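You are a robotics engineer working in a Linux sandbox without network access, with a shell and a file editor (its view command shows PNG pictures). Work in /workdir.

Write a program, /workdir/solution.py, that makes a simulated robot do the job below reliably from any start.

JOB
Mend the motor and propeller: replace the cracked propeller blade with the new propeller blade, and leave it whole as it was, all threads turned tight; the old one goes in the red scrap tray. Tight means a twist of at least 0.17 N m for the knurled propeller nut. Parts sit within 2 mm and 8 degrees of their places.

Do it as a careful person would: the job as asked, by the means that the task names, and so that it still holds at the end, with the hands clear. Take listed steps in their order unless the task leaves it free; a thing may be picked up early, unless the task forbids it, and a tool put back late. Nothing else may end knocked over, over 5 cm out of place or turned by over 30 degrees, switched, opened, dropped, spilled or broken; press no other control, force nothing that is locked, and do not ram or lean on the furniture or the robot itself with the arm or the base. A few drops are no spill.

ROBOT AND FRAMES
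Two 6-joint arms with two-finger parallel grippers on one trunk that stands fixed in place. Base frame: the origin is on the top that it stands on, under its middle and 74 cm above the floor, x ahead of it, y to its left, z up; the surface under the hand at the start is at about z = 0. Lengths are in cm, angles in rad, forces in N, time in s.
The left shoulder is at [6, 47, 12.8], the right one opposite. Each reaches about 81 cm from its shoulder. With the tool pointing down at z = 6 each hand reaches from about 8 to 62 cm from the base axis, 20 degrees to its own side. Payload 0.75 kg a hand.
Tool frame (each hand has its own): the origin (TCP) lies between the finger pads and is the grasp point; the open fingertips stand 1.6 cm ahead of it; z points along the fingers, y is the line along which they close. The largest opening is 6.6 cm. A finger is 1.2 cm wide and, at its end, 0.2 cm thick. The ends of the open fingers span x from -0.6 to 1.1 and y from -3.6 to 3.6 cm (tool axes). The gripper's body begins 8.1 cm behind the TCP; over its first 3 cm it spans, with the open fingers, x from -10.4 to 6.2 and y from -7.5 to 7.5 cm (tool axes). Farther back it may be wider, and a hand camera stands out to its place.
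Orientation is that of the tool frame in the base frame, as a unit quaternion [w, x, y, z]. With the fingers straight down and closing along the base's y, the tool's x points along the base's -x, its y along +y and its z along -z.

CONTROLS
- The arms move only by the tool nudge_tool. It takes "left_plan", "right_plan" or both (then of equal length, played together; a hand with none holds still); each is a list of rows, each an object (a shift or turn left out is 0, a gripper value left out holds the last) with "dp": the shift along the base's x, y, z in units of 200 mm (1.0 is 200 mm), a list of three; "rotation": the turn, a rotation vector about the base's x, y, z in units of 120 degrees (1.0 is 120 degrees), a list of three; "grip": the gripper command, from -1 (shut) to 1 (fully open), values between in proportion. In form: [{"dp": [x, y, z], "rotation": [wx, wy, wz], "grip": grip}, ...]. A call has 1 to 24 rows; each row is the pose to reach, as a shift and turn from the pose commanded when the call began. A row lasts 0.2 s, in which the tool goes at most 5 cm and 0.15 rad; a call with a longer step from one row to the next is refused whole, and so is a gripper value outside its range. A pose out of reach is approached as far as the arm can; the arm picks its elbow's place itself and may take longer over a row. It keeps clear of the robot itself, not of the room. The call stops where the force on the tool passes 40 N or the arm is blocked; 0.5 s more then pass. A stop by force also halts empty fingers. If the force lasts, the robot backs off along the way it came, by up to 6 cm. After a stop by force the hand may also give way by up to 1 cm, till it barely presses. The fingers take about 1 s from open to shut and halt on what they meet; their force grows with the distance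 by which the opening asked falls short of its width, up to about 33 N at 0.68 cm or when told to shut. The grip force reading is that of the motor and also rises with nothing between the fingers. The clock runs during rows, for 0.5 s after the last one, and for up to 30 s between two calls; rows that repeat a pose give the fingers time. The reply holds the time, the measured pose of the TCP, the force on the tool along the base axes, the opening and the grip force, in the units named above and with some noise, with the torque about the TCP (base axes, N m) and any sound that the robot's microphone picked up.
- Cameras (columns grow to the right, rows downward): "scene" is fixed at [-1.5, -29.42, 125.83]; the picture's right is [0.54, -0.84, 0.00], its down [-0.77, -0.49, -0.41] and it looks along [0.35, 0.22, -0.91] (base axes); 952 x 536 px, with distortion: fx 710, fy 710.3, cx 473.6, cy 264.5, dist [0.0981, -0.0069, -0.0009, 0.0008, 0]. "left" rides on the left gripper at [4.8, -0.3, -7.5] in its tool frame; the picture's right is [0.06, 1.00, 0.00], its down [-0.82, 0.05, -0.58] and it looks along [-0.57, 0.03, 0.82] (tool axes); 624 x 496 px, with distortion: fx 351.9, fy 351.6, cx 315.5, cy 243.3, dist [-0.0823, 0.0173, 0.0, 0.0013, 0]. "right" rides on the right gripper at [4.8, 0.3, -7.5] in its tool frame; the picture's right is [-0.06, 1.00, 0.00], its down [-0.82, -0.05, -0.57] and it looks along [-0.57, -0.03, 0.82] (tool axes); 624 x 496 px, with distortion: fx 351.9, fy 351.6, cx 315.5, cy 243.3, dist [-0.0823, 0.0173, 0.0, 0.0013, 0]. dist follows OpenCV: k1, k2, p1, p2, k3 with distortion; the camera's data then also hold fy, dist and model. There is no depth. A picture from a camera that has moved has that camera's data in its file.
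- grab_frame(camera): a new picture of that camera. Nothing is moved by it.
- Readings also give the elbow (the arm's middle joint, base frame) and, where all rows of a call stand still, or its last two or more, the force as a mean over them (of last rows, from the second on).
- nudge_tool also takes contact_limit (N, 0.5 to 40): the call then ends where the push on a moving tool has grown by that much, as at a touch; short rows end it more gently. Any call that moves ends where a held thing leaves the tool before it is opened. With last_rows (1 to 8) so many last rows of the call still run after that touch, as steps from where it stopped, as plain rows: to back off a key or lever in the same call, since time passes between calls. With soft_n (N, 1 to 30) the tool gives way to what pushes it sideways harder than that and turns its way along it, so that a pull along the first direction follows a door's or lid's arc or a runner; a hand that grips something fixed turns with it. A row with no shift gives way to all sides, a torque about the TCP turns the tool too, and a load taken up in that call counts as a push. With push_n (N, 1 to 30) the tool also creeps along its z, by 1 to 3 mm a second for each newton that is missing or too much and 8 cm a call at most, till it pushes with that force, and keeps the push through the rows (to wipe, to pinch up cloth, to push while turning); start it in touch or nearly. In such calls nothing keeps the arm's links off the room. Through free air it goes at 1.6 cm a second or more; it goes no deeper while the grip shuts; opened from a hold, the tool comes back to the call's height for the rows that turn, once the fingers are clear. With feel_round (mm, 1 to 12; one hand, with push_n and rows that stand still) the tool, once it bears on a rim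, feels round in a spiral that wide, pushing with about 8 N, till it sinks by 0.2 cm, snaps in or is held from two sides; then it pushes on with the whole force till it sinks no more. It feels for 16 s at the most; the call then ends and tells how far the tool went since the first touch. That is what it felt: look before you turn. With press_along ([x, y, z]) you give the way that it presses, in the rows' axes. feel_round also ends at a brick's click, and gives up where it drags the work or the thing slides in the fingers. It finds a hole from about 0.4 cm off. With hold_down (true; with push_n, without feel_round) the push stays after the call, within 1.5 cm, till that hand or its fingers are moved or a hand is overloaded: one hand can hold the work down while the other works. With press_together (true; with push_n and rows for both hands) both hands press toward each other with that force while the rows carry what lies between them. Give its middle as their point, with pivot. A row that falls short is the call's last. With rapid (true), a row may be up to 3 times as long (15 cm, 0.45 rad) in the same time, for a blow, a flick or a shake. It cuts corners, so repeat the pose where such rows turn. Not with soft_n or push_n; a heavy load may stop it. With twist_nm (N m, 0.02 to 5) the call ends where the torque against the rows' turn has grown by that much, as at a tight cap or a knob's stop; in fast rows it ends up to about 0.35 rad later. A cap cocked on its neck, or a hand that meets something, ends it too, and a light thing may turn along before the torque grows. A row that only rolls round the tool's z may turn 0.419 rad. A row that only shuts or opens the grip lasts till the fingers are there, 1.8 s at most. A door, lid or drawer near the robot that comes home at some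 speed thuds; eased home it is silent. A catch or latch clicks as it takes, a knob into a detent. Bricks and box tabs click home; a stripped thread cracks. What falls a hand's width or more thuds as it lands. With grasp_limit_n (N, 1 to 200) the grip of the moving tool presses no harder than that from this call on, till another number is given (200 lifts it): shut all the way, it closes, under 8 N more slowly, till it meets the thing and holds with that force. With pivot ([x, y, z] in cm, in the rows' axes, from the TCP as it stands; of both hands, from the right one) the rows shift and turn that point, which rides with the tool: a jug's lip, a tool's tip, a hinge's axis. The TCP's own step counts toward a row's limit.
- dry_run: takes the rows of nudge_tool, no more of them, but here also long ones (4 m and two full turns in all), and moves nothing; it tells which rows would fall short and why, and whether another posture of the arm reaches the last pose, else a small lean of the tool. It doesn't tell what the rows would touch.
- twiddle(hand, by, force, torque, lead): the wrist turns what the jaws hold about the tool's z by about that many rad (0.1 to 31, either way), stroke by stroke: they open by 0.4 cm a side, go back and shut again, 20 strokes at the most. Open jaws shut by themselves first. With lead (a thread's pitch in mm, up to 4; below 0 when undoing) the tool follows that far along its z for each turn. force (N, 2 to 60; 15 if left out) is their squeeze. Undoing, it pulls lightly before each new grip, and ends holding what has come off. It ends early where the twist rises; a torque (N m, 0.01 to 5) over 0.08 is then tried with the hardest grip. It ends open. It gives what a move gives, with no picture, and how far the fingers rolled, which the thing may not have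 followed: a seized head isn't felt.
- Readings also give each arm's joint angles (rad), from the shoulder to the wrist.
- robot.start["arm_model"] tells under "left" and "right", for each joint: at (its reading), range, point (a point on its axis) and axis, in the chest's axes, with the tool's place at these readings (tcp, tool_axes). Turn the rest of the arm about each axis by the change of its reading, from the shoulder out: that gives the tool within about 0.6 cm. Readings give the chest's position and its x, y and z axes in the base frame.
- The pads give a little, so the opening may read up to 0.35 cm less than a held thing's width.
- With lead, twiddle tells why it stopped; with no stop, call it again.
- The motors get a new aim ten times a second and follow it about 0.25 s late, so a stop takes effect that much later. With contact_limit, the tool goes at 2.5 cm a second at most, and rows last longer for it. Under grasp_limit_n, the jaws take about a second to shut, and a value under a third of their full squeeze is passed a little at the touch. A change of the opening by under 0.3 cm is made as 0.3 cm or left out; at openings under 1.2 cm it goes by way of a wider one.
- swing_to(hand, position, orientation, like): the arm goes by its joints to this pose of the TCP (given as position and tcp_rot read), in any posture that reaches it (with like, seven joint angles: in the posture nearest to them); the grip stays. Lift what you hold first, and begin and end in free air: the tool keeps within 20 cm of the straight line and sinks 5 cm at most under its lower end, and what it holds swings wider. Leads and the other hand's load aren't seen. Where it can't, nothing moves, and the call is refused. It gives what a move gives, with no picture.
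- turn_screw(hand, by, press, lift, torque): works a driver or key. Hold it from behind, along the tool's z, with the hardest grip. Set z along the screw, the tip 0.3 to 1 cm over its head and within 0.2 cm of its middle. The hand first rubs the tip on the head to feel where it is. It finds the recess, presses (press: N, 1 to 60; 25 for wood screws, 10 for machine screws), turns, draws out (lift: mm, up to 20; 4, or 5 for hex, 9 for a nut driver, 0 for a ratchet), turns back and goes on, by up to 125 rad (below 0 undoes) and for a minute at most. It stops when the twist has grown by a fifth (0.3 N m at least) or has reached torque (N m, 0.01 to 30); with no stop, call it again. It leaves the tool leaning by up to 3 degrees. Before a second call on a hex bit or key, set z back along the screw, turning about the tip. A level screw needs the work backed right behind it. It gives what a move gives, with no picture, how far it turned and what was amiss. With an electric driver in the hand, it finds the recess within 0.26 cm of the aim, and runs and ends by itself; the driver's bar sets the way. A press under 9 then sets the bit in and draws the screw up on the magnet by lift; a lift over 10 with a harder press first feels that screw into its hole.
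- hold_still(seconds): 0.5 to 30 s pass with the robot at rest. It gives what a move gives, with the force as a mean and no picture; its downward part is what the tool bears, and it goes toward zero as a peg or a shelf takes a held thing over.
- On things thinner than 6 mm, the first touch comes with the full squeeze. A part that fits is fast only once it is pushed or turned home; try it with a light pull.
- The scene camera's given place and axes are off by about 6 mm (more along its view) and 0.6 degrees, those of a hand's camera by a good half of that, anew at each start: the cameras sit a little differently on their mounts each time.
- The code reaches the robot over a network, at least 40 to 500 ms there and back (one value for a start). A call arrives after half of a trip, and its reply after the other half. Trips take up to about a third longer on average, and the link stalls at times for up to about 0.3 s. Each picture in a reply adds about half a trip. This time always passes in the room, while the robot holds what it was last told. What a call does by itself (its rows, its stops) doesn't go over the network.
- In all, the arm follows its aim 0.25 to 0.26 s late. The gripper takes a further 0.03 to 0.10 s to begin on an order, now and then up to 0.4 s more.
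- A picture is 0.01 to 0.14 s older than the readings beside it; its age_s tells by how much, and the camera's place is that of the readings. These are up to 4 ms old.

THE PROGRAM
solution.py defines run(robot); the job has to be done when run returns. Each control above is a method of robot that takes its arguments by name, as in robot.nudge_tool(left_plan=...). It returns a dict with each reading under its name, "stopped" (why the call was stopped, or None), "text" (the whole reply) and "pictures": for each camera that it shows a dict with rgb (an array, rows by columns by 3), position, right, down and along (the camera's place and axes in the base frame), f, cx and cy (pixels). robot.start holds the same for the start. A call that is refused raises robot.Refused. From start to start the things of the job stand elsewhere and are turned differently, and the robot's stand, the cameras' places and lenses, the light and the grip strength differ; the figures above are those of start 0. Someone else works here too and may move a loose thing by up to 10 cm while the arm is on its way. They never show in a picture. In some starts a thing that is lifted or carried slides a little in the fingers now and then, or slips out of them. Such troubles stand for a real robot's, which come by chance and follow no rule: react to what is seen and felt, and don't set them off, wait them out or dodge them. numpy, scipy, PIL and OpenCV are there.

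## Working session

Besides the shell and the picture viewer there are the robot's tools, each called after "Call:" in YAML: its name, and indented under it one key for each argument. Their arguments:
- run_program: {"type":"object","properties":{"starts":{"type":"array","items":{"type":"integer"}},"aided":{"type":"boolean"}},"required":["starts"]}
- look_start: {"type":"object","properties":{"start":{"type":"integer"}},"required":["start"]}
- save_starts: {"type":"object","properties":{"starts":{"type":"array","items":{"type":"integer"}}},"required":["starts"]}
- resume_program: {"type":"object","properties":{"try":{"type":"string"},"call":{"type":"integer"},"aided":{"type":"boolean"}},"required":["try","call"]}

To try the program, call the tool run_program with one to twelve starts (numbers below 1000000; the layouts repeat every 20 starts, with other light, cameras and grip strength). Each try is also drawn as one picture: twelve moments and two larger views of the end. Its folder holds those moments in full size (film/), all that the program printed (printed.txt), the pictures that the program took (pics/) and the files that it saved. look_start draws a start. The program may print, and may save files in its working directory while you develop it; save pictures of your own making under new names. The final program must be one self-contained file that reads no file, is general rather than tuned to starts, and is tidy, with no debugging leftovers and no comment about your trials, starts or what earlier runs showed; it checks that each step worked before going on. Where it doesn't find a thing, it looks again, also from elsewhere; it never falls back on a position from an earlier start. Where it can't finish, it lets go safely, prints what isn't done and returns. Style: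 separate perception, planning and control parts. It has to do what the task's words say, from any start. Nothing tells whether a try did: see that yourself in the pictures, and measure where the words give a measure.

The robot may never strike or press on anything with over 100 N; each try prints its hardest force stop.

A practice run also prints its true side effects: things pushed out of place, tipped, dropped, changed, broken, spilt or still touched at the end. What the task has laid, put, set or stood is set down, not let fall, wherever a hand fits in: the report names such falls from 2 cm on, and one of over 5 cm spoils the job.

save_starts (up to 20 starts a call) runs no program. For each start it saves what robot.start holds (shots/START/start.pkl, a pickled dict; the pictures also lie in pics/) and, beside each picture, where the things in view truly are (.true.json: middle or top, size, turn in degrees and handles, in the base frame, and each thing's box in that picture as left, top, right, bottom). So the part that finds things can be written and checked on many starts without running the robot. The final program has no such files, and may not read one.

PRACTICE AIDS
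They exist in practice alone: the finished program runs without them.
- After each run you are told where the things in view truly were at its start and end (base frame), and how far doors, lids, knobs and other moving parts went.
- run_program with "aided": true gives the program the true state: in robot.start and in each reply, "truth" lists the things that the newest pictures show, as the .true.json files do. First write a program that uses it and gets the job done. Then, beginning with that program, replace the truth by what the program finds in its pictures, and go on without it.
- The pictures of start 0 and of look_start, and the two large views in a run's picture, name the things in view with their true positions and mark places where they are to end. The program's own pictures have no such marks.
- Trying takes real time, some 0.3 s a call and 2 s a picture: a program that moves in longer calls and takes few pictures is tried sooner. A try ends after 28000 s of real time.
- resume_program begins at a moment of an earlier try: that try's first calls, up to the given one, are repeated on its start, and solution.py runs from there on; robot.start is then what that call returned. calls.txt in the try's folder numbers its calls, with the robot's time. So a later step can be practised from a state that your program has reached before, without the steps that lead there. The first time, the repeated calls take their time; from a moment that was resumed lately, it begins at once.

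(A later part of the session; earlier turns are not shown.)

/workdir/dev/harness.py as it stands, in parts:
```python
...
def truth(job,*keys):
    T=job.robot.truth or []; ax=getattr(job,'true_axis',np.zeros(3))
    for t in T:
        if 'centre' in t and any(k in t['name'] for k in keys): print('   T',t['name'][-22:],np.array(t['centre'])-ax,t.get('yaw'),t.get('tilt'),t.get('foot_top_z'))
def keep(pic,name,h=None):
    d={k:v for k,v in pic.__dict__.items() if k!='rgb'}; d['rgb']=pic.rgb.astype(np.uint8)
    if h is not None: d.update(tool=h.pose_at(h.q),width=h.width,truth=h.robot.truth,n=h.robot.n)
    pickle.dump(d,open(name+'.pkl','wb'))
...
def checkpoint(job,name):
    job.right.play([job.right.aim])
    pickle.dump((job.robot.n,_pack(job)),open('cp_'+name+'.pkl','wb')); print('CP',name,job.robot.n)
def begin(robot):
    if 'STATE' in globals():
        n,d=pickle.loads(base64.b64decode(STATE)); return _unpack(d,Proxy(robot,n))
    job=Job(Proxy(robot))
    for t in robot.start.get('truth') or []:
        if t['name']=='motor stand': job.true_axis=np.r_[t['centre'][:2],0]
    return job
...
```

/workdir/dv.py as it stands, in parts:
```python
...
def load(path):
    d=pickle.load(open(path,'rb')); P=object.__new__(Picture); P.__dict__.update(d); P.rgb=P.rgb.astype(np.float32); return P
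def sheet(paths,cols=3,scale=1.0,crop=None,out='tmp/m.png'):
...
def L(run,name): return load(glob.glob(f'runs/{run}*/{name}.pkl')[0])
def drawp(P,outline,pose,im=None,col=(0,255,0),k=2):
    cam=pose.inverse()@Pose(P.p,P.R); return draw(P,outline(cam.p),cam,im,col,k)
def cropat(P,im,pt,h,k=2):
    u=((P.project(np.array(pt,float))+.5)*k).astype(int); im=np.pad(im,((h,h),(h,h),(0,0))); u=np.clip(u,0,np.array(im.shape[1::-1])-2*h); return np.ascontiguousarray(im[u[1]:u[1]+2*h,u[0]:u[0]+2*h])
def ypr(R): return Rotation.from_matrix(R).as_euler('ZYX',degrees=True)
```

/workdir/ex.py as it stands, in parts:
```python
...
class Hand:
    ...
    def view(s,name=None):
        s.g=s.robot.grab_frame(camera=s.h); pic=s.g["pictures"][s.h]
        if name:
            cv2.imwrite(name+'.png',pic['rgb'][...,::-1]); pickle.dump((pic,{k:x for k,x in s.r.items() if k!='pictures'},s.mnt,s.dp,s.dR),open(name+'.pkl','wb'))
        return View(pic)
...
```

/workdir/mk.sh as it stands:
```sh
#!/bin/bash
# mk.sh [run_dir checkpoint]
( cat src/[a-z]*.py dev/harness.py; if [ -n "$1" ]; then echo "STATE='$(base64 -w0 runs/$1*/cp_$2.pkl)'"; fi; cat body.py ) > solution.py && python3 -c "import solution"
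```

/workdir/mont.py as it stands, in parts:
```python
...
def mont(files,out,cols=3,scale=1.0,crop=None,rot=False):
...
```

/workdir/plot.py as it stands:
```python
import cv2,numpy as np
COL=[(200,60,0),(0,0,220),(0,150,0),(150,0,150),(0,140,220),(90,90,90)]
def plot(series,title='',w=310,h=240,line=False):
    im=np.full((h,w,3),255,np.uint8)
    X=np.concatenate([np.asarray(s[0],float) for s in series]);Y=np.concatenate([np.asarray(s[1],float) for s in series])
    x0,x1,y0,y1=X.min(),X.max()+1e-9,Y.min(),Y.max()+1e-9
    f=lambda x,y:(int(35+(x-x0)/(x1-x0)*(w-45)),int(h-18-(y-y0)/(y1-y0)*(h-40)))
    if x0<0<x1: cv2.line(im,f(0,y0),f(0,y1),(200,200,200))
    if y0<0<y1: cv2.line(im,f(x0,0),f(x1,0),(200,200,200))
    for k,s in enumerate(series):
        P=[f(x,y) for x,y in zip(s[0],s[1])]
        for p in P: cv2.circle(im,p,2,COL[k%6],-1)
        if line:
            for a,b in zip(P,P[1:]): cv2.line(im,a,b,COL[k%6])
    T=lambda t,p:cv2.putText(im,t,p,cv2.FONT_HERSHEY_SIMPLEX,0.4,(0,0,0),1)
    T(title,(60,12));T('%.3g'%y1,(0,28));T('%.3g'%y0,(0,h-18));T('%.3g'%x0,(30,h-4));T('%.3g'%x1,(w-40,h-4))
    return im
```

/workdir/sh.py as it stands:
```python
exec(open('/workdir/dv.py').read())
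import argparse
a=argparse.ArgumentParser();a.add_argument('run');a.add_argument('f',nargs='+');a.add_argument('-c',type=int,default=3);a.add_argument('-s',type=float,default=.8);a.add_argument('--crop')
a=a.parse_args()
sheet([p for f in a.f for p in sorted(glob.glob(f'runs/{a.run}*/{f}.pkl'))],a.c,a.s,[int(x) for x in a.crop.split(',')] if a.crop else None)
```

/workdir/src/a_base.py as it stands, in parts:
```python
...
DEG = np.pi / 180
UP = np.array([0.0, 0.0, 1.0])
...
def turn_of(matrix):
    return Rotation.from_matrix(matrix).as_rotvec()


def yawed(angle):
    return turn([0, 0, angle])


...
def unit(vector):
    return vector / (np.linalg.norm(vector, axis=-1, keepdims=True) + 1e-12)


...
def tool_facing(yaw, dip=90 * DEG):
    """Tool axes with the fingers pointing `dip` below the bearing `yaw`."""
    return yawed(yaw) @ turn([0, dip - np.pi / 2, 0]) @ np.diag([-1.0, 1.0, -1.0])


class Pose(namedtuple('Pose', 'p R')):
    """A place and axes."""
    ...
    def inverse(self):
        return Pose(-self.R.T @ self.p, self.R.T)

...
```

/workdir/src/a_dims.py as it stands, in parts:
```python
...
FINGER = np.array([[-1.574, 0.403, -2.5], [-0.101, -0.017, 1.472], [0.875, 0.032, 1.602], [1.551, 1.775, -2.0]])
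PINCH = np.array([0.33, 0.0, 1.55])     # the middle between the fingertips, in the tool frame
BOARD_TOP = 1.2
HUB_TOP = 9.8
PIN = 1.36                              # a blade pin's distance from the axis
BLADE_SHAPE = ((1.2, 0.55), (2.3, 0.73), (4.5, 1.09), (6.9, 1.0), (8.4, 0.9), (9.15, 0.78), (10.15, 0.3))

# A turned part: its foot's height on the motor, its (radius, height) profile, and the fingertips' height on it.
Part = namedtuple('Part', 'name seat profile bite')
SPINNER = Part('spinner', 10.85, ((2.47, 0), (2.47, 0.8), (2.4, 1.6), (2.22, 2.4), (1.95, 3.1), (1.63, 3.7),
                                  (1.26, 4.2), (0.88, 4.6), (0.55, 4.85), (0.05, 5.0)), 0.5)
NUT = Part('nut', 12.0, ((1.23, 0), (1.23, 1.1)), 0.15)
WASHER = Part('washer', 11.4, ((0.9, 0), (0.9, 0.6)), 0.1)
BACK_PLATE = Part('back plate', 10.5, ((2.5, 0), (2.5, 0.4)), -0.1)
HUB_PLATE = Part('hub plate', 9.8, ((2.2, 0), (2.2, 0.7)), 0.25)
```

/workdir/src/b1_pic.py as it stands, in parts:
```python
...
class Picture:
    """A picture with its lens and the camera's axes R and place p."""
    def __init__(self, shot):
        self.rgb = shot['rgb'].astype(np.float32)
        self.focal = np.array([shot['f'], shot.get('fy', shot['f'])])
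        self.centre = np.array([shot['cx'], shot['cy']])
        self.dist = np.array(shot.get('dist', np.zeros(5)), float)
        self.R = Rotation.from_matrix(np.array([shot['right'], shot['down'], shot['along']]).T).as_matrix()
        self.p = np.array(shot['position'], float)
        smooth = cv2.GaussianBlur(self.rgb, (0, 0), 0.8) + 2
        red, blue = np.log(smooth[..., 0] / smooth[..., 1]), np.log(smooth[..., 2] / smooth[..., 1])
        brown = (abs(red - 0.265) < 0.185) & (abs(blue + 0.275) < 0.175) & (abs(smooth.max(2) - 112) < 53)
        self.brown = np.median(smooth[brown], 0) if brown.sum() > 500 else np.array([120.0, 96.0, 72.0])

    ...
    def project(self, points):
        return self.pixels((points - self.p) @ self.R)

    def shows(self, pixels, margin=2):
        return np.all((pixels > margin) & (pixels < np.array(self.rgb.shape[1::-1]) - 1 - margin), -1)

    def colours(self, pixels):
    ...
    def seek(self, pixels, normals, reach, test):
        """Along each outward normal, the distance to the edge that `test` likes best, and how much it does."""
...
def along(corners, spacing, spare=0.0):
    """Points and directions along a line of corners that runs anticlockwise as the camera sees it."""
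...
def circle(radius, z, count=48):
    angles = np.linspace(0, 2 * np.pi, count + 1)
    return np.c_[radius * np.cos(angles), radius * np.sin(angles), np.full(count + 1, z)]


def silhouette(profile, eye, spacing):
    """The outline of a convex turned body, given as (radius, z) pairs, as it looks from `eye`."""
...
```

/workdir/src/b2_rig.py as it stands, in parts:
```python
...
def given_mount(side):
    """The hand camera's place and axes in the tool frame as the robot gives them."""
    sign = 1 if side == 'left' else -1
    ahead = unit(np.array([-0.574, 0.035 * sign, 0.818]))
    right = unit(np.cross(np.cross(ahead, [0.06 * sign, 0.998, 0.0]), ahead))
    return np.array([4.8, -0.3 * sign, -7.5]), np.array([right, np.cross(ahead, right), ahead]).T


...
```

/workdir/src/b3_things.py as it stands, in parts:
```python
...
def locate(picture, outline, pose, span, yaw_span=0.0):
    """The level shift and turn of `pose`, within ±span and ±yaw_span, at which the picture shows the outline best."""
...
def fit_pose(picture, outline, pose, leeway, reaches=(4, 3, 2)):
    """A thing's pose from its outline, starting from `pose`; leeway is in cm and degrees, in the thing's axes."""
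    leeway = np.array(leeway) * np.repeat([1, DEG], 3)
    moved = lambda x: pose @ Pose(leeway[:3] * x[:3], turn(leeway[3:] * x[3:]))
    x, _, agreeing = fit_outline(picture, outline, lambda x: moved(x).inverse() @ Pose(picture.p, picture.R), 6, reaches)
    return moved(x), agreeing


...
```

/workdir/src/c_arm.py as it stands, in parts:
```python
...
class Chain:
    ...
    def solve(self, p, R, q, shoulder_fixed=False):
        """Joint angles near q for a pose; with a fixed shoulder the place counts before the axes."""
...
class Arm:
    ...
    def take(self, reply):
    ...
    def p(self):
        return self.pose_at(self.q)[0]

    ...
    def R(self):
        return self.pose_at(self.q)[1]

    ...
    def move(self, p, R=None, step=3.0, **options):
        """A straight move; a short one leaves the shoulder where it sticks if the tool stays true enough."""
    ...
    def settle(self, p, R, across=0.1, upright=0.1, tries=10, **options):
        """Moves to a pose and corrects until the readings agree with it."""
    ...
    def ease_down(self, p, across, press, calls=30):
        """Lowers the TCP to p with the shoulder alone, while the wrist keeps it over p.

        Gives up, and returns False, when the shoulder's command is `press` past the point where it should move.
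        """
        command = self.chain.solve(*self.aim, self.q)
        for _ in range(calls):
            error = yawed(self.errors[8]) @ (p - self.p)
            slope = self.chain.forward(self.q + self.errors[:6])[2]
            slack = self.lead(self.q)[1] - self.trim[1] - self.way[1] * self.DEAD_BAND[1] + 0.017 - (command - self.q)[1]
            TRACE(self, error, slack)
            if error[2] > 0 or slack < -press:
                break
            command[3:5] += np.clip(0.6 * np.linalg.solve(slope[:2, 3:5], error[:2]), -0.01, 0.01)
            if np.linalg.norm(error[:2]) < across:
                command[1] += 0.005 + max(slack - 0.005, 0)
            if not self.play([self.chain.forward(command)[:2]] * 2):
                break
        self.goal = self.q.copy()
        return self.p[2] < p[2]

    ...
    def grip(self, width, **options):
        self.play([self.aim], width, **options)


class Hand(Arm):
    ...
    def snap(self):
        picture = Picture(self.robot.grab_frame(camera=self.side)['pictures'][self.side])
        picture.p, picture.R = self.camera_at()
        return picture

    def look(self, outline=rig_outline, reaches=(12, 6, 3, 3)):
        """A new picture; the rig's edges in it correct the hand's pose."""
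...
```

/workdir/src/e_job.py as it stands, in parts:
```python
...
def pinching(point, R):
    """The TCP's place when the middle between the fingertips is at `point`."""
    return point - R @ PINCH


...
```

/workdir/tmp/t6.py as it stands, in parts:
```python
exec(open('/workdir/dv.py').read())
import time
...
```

View /workdir/tmp/m.png

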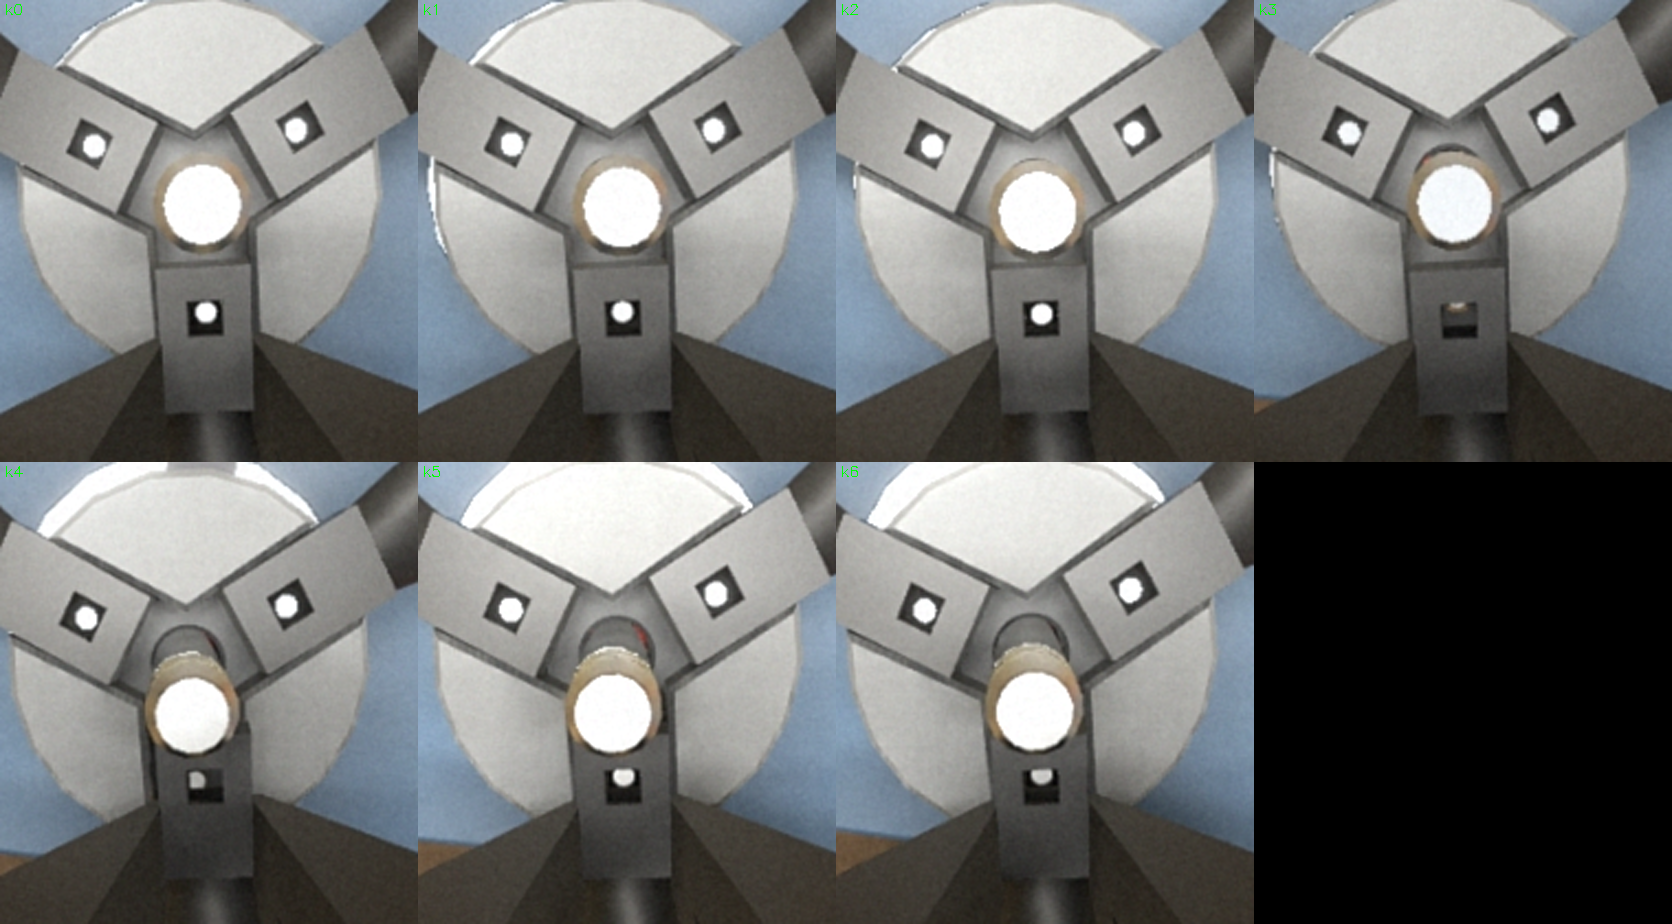

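```bash
cd /workdir; python3 - <<'E'
s=open('/workdir/src/c_arm.py').read()
s=s.replace("command[3:5] += np.clip(0.6 * np.linalg.solve(slope[:2, 3:5], error[:2]), -0.01, 0.01)","command[3:5] += np.clip(0.3 * np.linalg.solve(slope[:2, 3:5], error[:2]), -0.005, 0.005)")
open('/workdir/src/c_arm.py','w').write(s)
E
cat > body.py <<'E'
def nearest_blade(job,near):
    T=job.robot.truth; st=job.true_axis
    c=[(np.array(t['centre'])-st,t['yaw'],t['tilt'],t['foot_top_z']) for t in T if t['name']=='propeller blade']
    return min(c,key=lambda b:np.linalg.norm(b[0][:2]-near[:2]))
LOG=[]
def TRACE(h,e,s): LOG.append(f'({e[0]*100:.0f},{e[1]*100:.0f},{-e[2]*100:.0f}|{s*1000:.0f})')
def run(robot):
    job=begin(robot); L,R=job.left,job.right
    tool=lambda: Pose(R.p,R.R)
    held=Pose(np.array([1.205,0,1.235]),tool_facing(0,103.2*DEG).T)
    hub=Pose(np.array([-0.03,-0.1,9.84]),yawed(183*DEG))
    aim=lambda out,up,y=0: hub@Pose(np.array([PIN+out,y,up]),np.eye(3))@held.inverse()
    blade=lambda: (hub.inverse()@tool()@held).p-[PIN,0,0]
    def st(n): keep(R.snap(),n,R); print(n,nearest_blade(job,np.array([-6,0,0]))); truth(job,'propeller hub')
    R.take(robot.start)
    R.settle(*aim(0,1.4),across=0.12,upright=0.2); LOG.clear()
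    ok=R.ease_down(aim(0,0.52).p,0.08,0.011); print(ok,blade(),R.force,''.join(LOG)); st('m0')
    R.grip(1.6); st('m1')
    R.move(R.p+1.5*UP,learn=False); st('m2')
    R.grip(0); D=tool_facing(hub.yaw,102*DEG); at=hub.p+1.35*hub.R[:,0]
    R.settle(pinching(at+1.1*UP,D),D,across=0.12,upright=0.2); st('m3'); LOG.clear()
    ok=R.ease_down(pinching(at-0.05*UP,D),0.12,0.013); print(ok,R.p+R.R@PINCH,R.force,''.join(LOG)); st('m4')
    R.move(R.p+2*UP,learn=False); R.grip(6.6); st('m5')
    R.move(R.p+3*UP); keep(R.look(),'m6',R)
    checkpoint(job,'seated')
E
./mk.sh 028 over
```

```text
(no output)
```

Call:
resume_program:
  try: "028_start0"
  call: 419
  aided: true

```text
start 0: the program ran to its end; ended at 483 s after 47 calls; force stops 0; side effects: none; picture: runs/034_start0/film.png
truly, at the start (base frame, cm): black cross mount middle [33.0, -1.5, 4.8], turned -90.0 degrees; red motor bell middle [33.0, -1.5, 8.8], turned -90.0 degrees; silver drive collar middle [33.0, -1.5, 8.2], turned -90.0 degrees; grey propeller hub middle [33.0, -1.5, 9.2], turned 180.0 degrees; propeller blade middle [41.5, 16.4, 1.5], turned -90.0 degrees; propeller blade middle [36.1, -6.8, 9.3], turned -60.0 degrees; propeller blade middle [36.1, 3.8, 9.3], turned 60.0 degrees; blue hub plate middle [33.0, -1.5, 10.1], turned -90.0 degrees; white spinner back plate middle [33.0, -1.5, 10.9], turned -90.0 degrees; orange spinner middle [33.0, -1.5, 13.3], turned -90.0 degrees; cracked propeller blade middle [26.9, -1.5, 9.3], turned -180.0 degrees; red scrap tray top [45.5, -20.5, 1.6], turned 90.0 degrees; motor stand middle [33.0, -1.5, 3.0], turned -90.0 degrees; red scrap tray middle [45.5, -20.5, 2.3], turned -90.0 degrees; motor building board middle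 [37.0, -1.5, 0.6], turned -90.0 degrees; blue club t-shirt middle [30.0, -48.2, 5.3], its own corners (two of the hem, then the upper outer ends) [[42.1, -46.1, 5.5], [41.7, -52.6, 5.0], [33.0, -55.3, 5.1], [33.5, -41.0, 5.3]], the middle of its top edge [42.6, -48.2, 4.9], 27% lying open
truly, at the end (base frame, cm): black cross mount middle [33.0, -1.6, 4.8], turned -90.0 degrees; red motor bell middle [33.0, -1.6, 8.8], turned -93.0 degrees; silver drive collar middle [33.0, -1.6, 8.2], turned -91.0 degrees; grey propeller hub middle [33.1, -1.6, 9.2], turned -180.0 degrees; propeller blade middle [26.9, -1.5, 9.1], turned 179.0 degrees; propeller blade middle [36.0, -6.9, 9.0], turned -62.0 degrees; propeller blade middle [36.1, 3.8, 9.1], turned 60.0 degrees; blue hub plate middle [31.1, -17.3, 1.6], turned -150.0 degrees; white spinner back plate middle [23.5, -16.3, 1.7], turned -152.0 degrees; brass washer middle [34.9, -25.3, 1.5], turned -154.0 degrees; knurled propeller nut middle [30.2, -25.5, 1.8], turned -79.0 degrees; orange spinner middle [23.4, -25.6, 3.7], turned -150.0 degrees; cracked propeller blade middle [45.3, -20.6, 1.9], turned 89.0 degrees; red scrap tray top [45.1, -20.6, 1.6], turned 90.0 degrees; motor stand middle [33.0, -1.6, 3.0], turned -90.0 degrees; motor building board middle [37.0, -1.5, 0.6], turned -90.0 degrees
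True [-0.03 -0.06  0.5 ] [-2.1 -2.7  1.6] (-6,3,90|14)(-9,3,92|0)(-9,3,92|0)(-9,2,91|1)(-9,1,92|1)(-9,-0,92|0)(-2,4,102|1)(-2,-6,99|-4)(2,-15,67|-3)(2,-12,63|-2)(3,-4,58|-2)(7,12,37|-3)(5,7,37|-3)(8,6,35|-3)(8,5,34|-3)(7,4,32|-2)(3,-3,23|3)(-1,-8,22|-1)(-3,-8,-1|-2)
m0 (array([-6.2, -0.4,  9.8]), -177.0, 1, [9.4, 10.3])
   T grey propeller hub [-0.1 -0.2  9.2] -178.0 0 [8.6, 9.8]
m1 (array([-6.2, -0.3,  9. ]), -177.0, 8, [7.8, 10.1])
   T grey propeller hub [ 0.  -0.1  9.2] -179.0 2 [8.5, 9.9]
m2 (array([-6.1, -0.4,  9. ]), -177.0, 8, [7.8, 10.1])
   T grey propeller hub [ 0.  -0.1  9.2] -179.0 0 [8.6, 9.8]
m3 (array([-6.1, -0.4,  9. ]), -177.0, 8, [7.8, 10.1])
   T grey propeller hub [ 0.  -0.1  9.2] -179.0 0 [8.6, 9.8]
False [-1.42 -0.09  9.82] [-5.2 -6.2  5.9] (-2,-11,119|10)(-0,-8,116|3)(-3,-5,115|-3)(-1,-1,94|-5)(5,10,59|-6)(4,10,42|-8)(2,6,25|-9)(4,3,8|-8)(1,-5,7|-13)(3,-10,4|-14)
m4 (array([-6.2,  0.1,  9. ]), 179.0, 4, [8.3, 9.8])
   T grey propeller hub [0.  0.  9.2] -180.0 4 [8.5, 10.0]
m5 (array([-6.1,  0. ,  9.1]), 179.0, 4, [8.4, 9.9])
   T grey propeller hub [ 0.1 -0.1  9.2] -180.0 0 [8.6, 9.8]
CP seated 466
```

```bash
cd /workdir; python3 sh.py 034 m0 m1 m2 m3 m4 m5 -c 6 -s 1.4 --crop 230,20,420,400
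```

```text
(no output)
```

View /workdir/tmp/m.png

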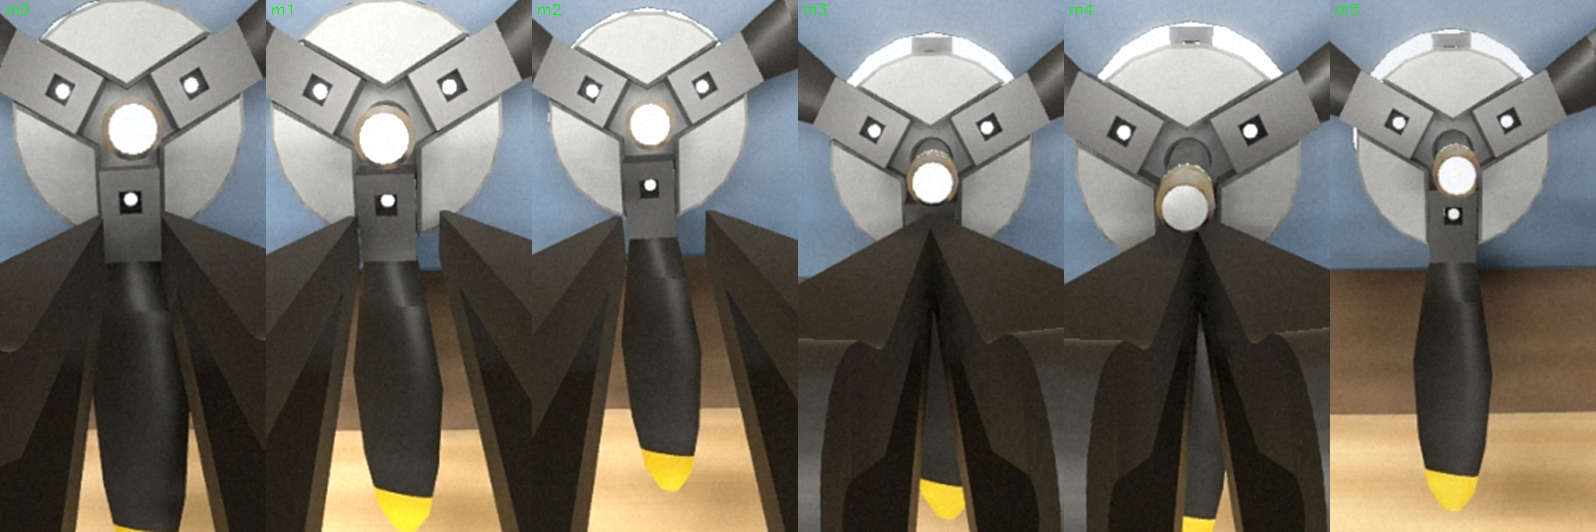

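```bash
cd /workdir; python3 - <<'E'
s=open('/workdir/src/b1_pic.py').read()
s=s.replace('''        self.brown = np.median''','''        self.clear = np.ones(self.rgb.shape[:2], bool)
        self.brown = np.median''')
s=s.replace('''    def shows(self, pixels, margin=2):
        return np.all((pixels > margin) & (pixels < np.array(self.rgb.shape[1::-1]) - 1 - margin), -1)
''','''    def hide(self, points):
        """Takes what lies behind the convex body with these corners out of view."""
        hull = cv2.convexHull(np.round(self.project(points)).astype(np.int32))
        self.clear = cv2.fillConvexPoly(self.clear.astype(np.uint8), hull, 0) > 0

    def shows(self, pixels, margin=2):
        size = np.array(self.rgb.shape[1::-1]) - 1
        column, row = np.moveaxis(np.clip(pixels + 0.5, 0, size).astype(int), -1, 0)
        return np.all((pixels > margin) & (pixels < size - margin), -1) & self.clear[row, column]
''')
open('/workdir/src/b1_pic.py','w').write(s)
E
cat >> src/b3_things.py <<'E'


def part_outline(part):
    """A turned part's silhouette and, for a flat one, its top's near edge and its hole; the origin is its foot."""
    def outline(eye):
        edges = [silhouette(part.profile, eye, 0.08 * part.profile[0][0])]
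        if part is not SPINNER:
            points, directions = along(circle(*part.profile[-1]), 0.08 * part.profile[0][0])
            near = ((eye - points) * np.cross(directions, UP)).sum(1) > 1.0
            edges += [along(circle(BORE, part.height), 0.1)] + [(points[near], directions[near])] * bool(near.any())
        return [(*edge, any_edge) for edge in edges]
    return outline


def shaft_outline(eye):
    """The shaft's flat end and its thread's shoulder; the origin is the end's middle."""
    return [(*along(circle(0.3, 0), 0.05), any_edge), (*silhouette(((0.38, -0.12), (0.4, -1.0)), eye, 0.07), any_edge)]
E
python3 - <<'E'
s=open('/workdir/src/a_dims.py').read()
s=s.replace("'name seat profile bite'","'name seat height profile bite'").replace("10.85, ((","10.85, 5.0, ((").replace("12.0, ((","12.0, 1.1, ((").replace("11.4, ((","11.4, 0.6, ((").replace("10.5, ((","10.5, 0.9, ((").replace("9.8, ((","9.8, 0.7, ((")
s=s.replace("HUB_TOP = 9.8\n","HUB_TOP = 9.8\nSHAFT_TOP = 13.0\nBORE = 0.45\n")
open('/workdir/src/a_dims.py','w').write(s)
s=open('/workdir/dv.py').read()
s=s.replace("P.rgb=P.rgb.astype(np.float32); return P","P.rgb=P.rgb.astype(np.float32); P.__dict__.setdefault('clear',np.ones(P.rgb.shape[:2],bool)); return P")
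open('/workdir/dv.py','w').write(s)
E
cat > an14.py <<'E'
exec(open('dv.py').read())
np.set_printoptions(precision=3)
def fingers(P):
    T=Pose(*P.tool)
    for s in (1,-1):
        pts=np.vstack([FINGER,FINGER[1:3]+[0,0.25,0],[[-1.6,1.3,-2.9],[1.6,3.5,-1.0],[1.8,6,-2.5],[-1.5,6,-3]]])
        P.hide(T.p+(pts*[1,s,1]+[0,s*P.width/2,0])@T.R.T)
ims=[]
for part,n in ((NUT,'nut'),(WASHER,'washer'),(BACK_PLATE,'white'),(HUB_PLATE,'blue')):
  for k in ('up','p4','p8'):
    P=L('019',f'{n}_{k}'); fingers(P); T=Pose(*P.tool); o=part_outline(part)
    t=[t for t in P.truth if n in t['name'] and 'centre' in t][0]; tr=np.r_[t['centre'][0]-33,t['centre'][1]+1.55,t['foot_top_z'][0]]
    g=Pose(tr,yawed(T.yaw)); g=locate(P,o,g,0.4); q,a=fit_pose(P,o,g,(0.2,0.2,0.15,2,2,0.01))
    print(n,k,tr,q.p,ypr(q.R)[1:],a,(T.inverse()@q).p if k=='up' else '')
    im=drawp(P,o,q,k=2); m=cv2.resize((~P.clear).astype(np.uint8),None,fx=2,fy=2)>0; im[m]=im[m]*0.7+np.array([60,0,0])
    ims.append(cropat(P,im,q.p,200,2))
mont(ims,'tmp/m.png',3*2)
E
python3 an14.py
```

```text
nut up [ 0.2   0.05 14.6 ] [ 0.19   0.106 14.659] [-1.681 -0.606] [0.657 0.286 0.36 ] [0.168 0.015 1.901]
nut p4 [ -2.8  -23.95   1.2 ] [ -2.791 -24.026   1.2  ] [0.282 0.121] [0.574 0.964 0.571] 
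nut p8 [ -2.8  -23.95   1.2 ] [ -2.743 -24.013   1.177] [2.845 0.174] [0.624 1.    0.542] 
washer up [-0.1  -0.15 15.2 ] [ 0.015 -0.004 15.003] [-0.472 -0.162] [0.891 0.929 0.385] [0.276 0.002 1.877]
washer p4 [  1.9  -23.75   1.2 ] [  1.803 -23.938   0.579] [-0.335  0.988] [0.695 0.964 0.897] 
washer p8 [  1.9  -23.75   1.2 ] [  2.208 -23.831   0.701] [-0.52   1.491] [0.642 0.964 1.   ] 
white up [-0.1  -0.25 15.1 ] [-0.025 -0.171 15.111] [-0.788 -0.433] [0.942 0.464 0.   ] [ 0.32  -0.002  1.43 ]
white p4 [ -9.5  -14.75   1.2 ] [ -9.367 -14.944   1.047] [-0.268  0.357] [0.783 0.536 1.   ] 
white p8 [ -9.5  -14.75   1.2 ] [ -9.34  -14.805   1.19 ] [0.323 0.174] [0.88  0.571 1.   ] 
blue up [ 0.1  -0.25 14.8 ] [ 0.134 -0.162 14.73 ] [-0.235 -0.503] [0.886 0.714 0.471] [0.367 0.002 1.871]
blue p4 [ -1.9  -15.75   1.2 ] [ -2.047 -15.955   0.834] [-1.158  0.05 ] [0.744 0.821 1.   ] 
blue p8 [ -1.9  -15.75   1.2 ] [ -1.769 -15.763   1.004] [-0.253  0.376] [0.733 1.    1.   ] 
```

View /workdir/tmp/m.png

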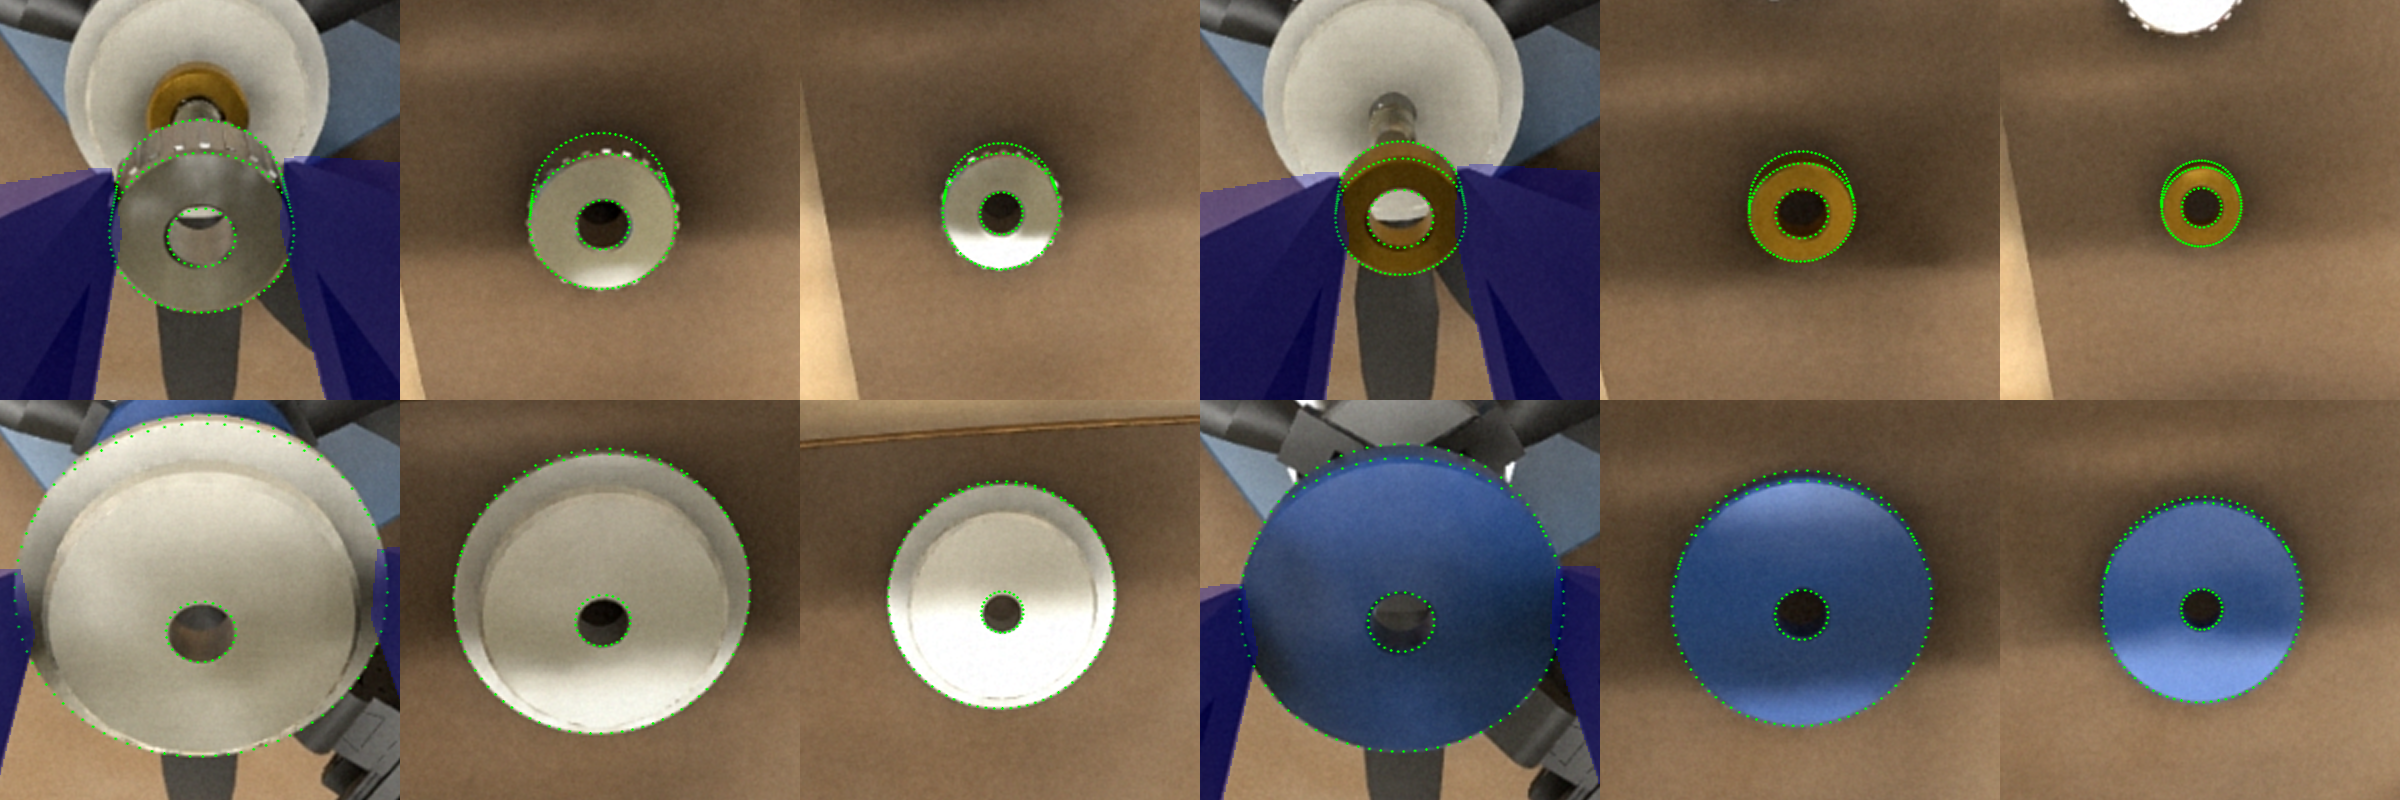

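```bash
cd /workdir; cat >> dv.py <<'E'
def fingers(P):
    T=Pose(*P.tool)
    for s in (1,-1):
        pts=np.vstack([FINGER,FINGER[1:3]+[0,0.2,0],[[-1.6,1.3,-2.9],[1.6,4.5,-2.5],[-1.5,6,-3]]])
        P.hide(T.p+(pts*[1,s,1]+[0,s*P.width/2,0])@T.R.T)
E
cat > an15.py <<'E'
exec(open('dv.py').read())
np.set_printoptions(precision=3)
def circfit(P,c,r,sel=None,reach=4):
    for it in range(4):
        pts,d=along(circle(r,0,90)+c,0.03*max(r,1)); n3=np.cross(d,UP)
        if sel is not None:
            k=sel(((P.p-pts)*n3).sum(1)); pts,d,n3=pts[k],d[k],n3[k]
        px=P.project(pts); nn=unit(P.project(pts+1e-3*d)-px)[:,::-1]*[-1,1]
        off,lk=P.seek(px,nn,reach if it<2 else 2,any_edge); g=((P.project(pts+1e-3*n3)-px)*nn).sum(1)/1e-3
        e=off/g; A=np.c_[n3[:,:2],np.ones(len(e))]; w=(lk>0.3)*1.0
        for _ in range(5):
            x=np.linalg.solve(A.T@(w[:,None]*A)+1e-2*np.eye(3),A.T@(w*e)); w=(lk>0.3)/(1+((e-A@x)/0.02)**2)
        c=c+np.r_[x[:2],0]; r+=x[2]
    return c,r,w.mean()
for part,n in ((NUT,'nut'),(WASHER,'washer'),(BACK_PLATE,'white'),(HUB_PLATE,'blue')):
  for run,k in (('019',n+'_p4'),('019',n+'_p8'),('027','i1'),('026','s2')):
    P=L(run,k); fingers(P); o=part_outline(part)
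    t=[t for t in P.truth if n in t['name'] and 'centre' in t]
    if not t: continue
    t=t[0]; tr=np.r_[t['centre'][0]-33,t['centre'][1]+1.55,1.2]
    if not P.shows(P.project(tr),10): continue
    q,a=fit_pose(P,o,locate(P,o,Pose(tr,np.eye(3)),0.5),(0.2,0.2,0.001,.01,.01,0.01))
    s=f'{n} {k} {q.p[:2]}'
    for r,z in [(BORE,part.height),part.profile[-1]]+([(2.05,0.9)] if n=='white' else []):
        c,r,w=circfit(P,q.p+[0,0,z],r); s+=f' | {(c-q.p)[:2]} r={r:.3f} w={w:.2f}'
    print(s)
for run,k in (('026','s0'),('026','s1'),('034','m0'),('034','m2'),('034','m5'),('034','m6')):
    P=L(run,k); q=locate(P,shaft_outline,Pose(np.array([0,-0.1,13.]),np.eye(3)),0.4); q,a=fit_pose(P,shaft_outline,q,(0.2,0.2,0.001,.01,.01,0.01))
    print(k,q.p,a,circfit(P,q.p,0.3,reach=2),circfit(P,q.p-[0,0,0.12],0.39,reach=2))
E
python3 an15.py
```

```text
nut nut_p4 [ -2.794 -24.026] | [0.003 0.009] r=0.451 w=0.78 | [-0.023 -0.005] r=1.248 w=0.54
nut nut_p8 [ -2.802 -24.011] | [ 0.009 -0.004] r=0.465 w=0.87 | [-0.016  0.003] r=1.243 w=0.57
washer washer_p4 [  1.587 -23.898] | [-0.042 -0.033] r=0.428 w=0.81 | [-0.04  -0.051] r=0.841 w=0.77
washer washer_p8 [  2.086 -23.8  ] | [-0.041 -0.013] r=0.446 w=0.80 | [-0.018 -0.021] r=0.860 w=0.80
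white white_p4 [ -9.406 -14.925] | [ 0.024 -0.013] r=0.414 w=0.97 | [-0.03  -0.023] r=2.465 w=0.93 | [0.043 0.049] r=2.083 w=0.42
white white_p8 [ -9.344 -14.806] | [0.035 0.003] r=0.417 w=0.97 | [-0.003  0.001] r=2.502 w=0.95 | [0.142 0.038] r=2.156 w=0.28
blue blue_p4 [ -2.091 -15.978] | [-0.102  0.023] r=0.427 w=0.70 | [-0.095  0.019] r=2.120 w=0.77
blue blue_p8 [ -1.811 -15.759] | [-0.016 -0.001] r=0.445 w=0.91 | [-0.016 -0.001] r=2.169 w=0.83
blue i1 [ -1.908 -15.778] | [0.    0.007] r=0.439 w=0.96 | [0.004 0.007] r=2.198 w=0.52
s0 [-0.083 -0.117 13.   ] [1.    0.083] (array([-0.087, -0.116, 13.   ]), np.float64(0.30704939951513044), np.float64(0.9171901484103662)) (array([-0.102, -0.114, 12.88 ]), np.float64(0.31061323776351263), np.float64(0.915870529896767))
s1 [-0.106 -0.106 13.   ] [1.  0.4] (array([-0.111, -0.107, 13.   ]), np.float64(0.3039374277759319), np.float64(0.973368812418945)) (array([-0.137, -0.106, 12.88 ]), np.float64(0.3093215843000895), np.float64(0.9738703731056677))
m0 [ 0.008 -0.1   13.   ] [0.921 0.017] (array([ 0.011, -0.093, 13.   ]), np.float64(0.3073405536453387), np.float64(0.9759663440816158)) (array([ 0.007, -0.096, 12.88 ]), np.float64(0.313008742119869), np.float64(0.9752436640252156))
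m2 [-0.1   -0.116 13.   ] [0.132 0.633] (array([ 0.013, -0.127, 13.   ]), np.float64(0.3091061321489359), np.float64(0.9628220378825747)) (array([-0.082, -0.091, 12.88 ]), np.float64(0.38518135394729625), np.float64(0.43216291574656107))
m5 [ 0.062 -0.024 13.   ] [0.974 0.15 ] (array([ 0.055, -0.023, 13.   ]), np.float64(0.3058964436686653), np.float64(0.9480142801975446)) (array([ 0.037, -0.026, 12.88 ]), np.float64(0.3103832208851303), np.float64(0.945747319307312))
m6 [-0.011  0.009 13.   ] [0.737 0.167] (array([-0.028,  0.005, 13.   ]), np.float64(0.31678159560463615), np.float64(0.8468899483372994)) (array([-0.041,  0.003, 12.88 ]), np.float64(0.3203447969631965), np.float64(0.8406927078528416))
```

```bash
cd /workdir; python3 - <<'E'
exec(open('dv.py').read())
np.set_printoptions(precision=4)
for s in (0,1,2,3):
    S=pickle.load(open(f'shots/{s}/start.pkl','rb'))
    for side in ('left','right'):
        sh=S['pictures'][side]
        if s==0: print({k:v for k,v in sh.items() if k!='rgb'}, S[side+'_position'],S[side+'_tcp_rot'])
        P=Picture(sh); w,x,y,z=S[side+'_tcp_rot']; T=Pose(np.array(S[side+'_position']),Rotation.from_quat([x,y,z,w]).as_matrix())
        m=T.inverse()@Pose(P.p,P.R); g=given_mount(side)
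        print(s,side,m.p-g[0],turn_of(m.R@g[1].T)*1000)
E
ls runs/019*/pics | head -5; cat runs/019*/calls.txt | tail -5
```

```text
{'position': array([28.83, 11.06, 33.54]), 'right': array([-0.0617,  0.9981,  0.0089]), 'down': array([0.8225, 0.0458, 0.5669]), 'along': array([ 0.5654,  0.0424, -0.8237]), 'f': 351.9, 'cx': 315.5, 'cy': 243.3, 'fy': 351.6, 'dist': array([-0.0823,  0.0173,  0.    ,  0.0013,  0.    ]), 'model': 'radial', 'age_s': 0.039} [33.55, 11.42, 26.08] [-0.005, -0.001, 1.0, 0.005]
0 left [-0.005   0.0239  0.0844] [2.082  0.462  0.5237]
{'position': array([ 25.85, -17.49,  33.75]), 'right': array([ 0.058 ,  0.9983, -0.0119]), 'down': array([ 0.8222, -0.041 ,  0.5677]), 'along': array([ 0.5662, -0.0427, -0.8232]), 'f': 351.9, 'cx': 315.5, 'cy': 243.3, 'fy': 351.6, 'dist': array([-0.0823,  0.0173,  0.    ,  0.0013,  0.    ]), 'model': 'radial', 'age_s': 0.035} [30.61, -17.76, 26.19] [-0.004, -0.001, 1.0, -0.004]
0 right [ 0.0198 -0.0808 -0.0236] [ 2.9423  1.6716 -0.2389]
1 left [ 0.0982 -0.0261  0.1554] [-0.6146  0.0078  0.2453]
1 right [-0.0107  0.0992 -0.0343] [-3.1048  1.4627  1.4067]
2 left [ 0.0442 -0.0298  0.0361] [-1.3792  0.3865  0.2858]
2 right [-0.0749  0.0299 -0.0047] [-1.3424  1.4693 -0.0905]
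3 left [0.0146 0.0193 0.0748] [ 0.3158  0.1102 -0.4772]
3 right [ 0.0795 -0.0104  0.0063] [ 1.4144 -1.2236 -0.8315]
197_right.json
197_right.png
200_right.json
200_right.png
202_right.json
270 289.2 s nudge_tool
271 289.2 s grab_frame
272 294.1 s nudge_tool
273 294.2 s grab_frame
274 295.0 s nudge_tool
```

```bash
cd /workdir; python3 sh.py 017 l0 l1 l2 l3 r0 r1 -c 3 -s 0.9
```

```text
(no output)
```

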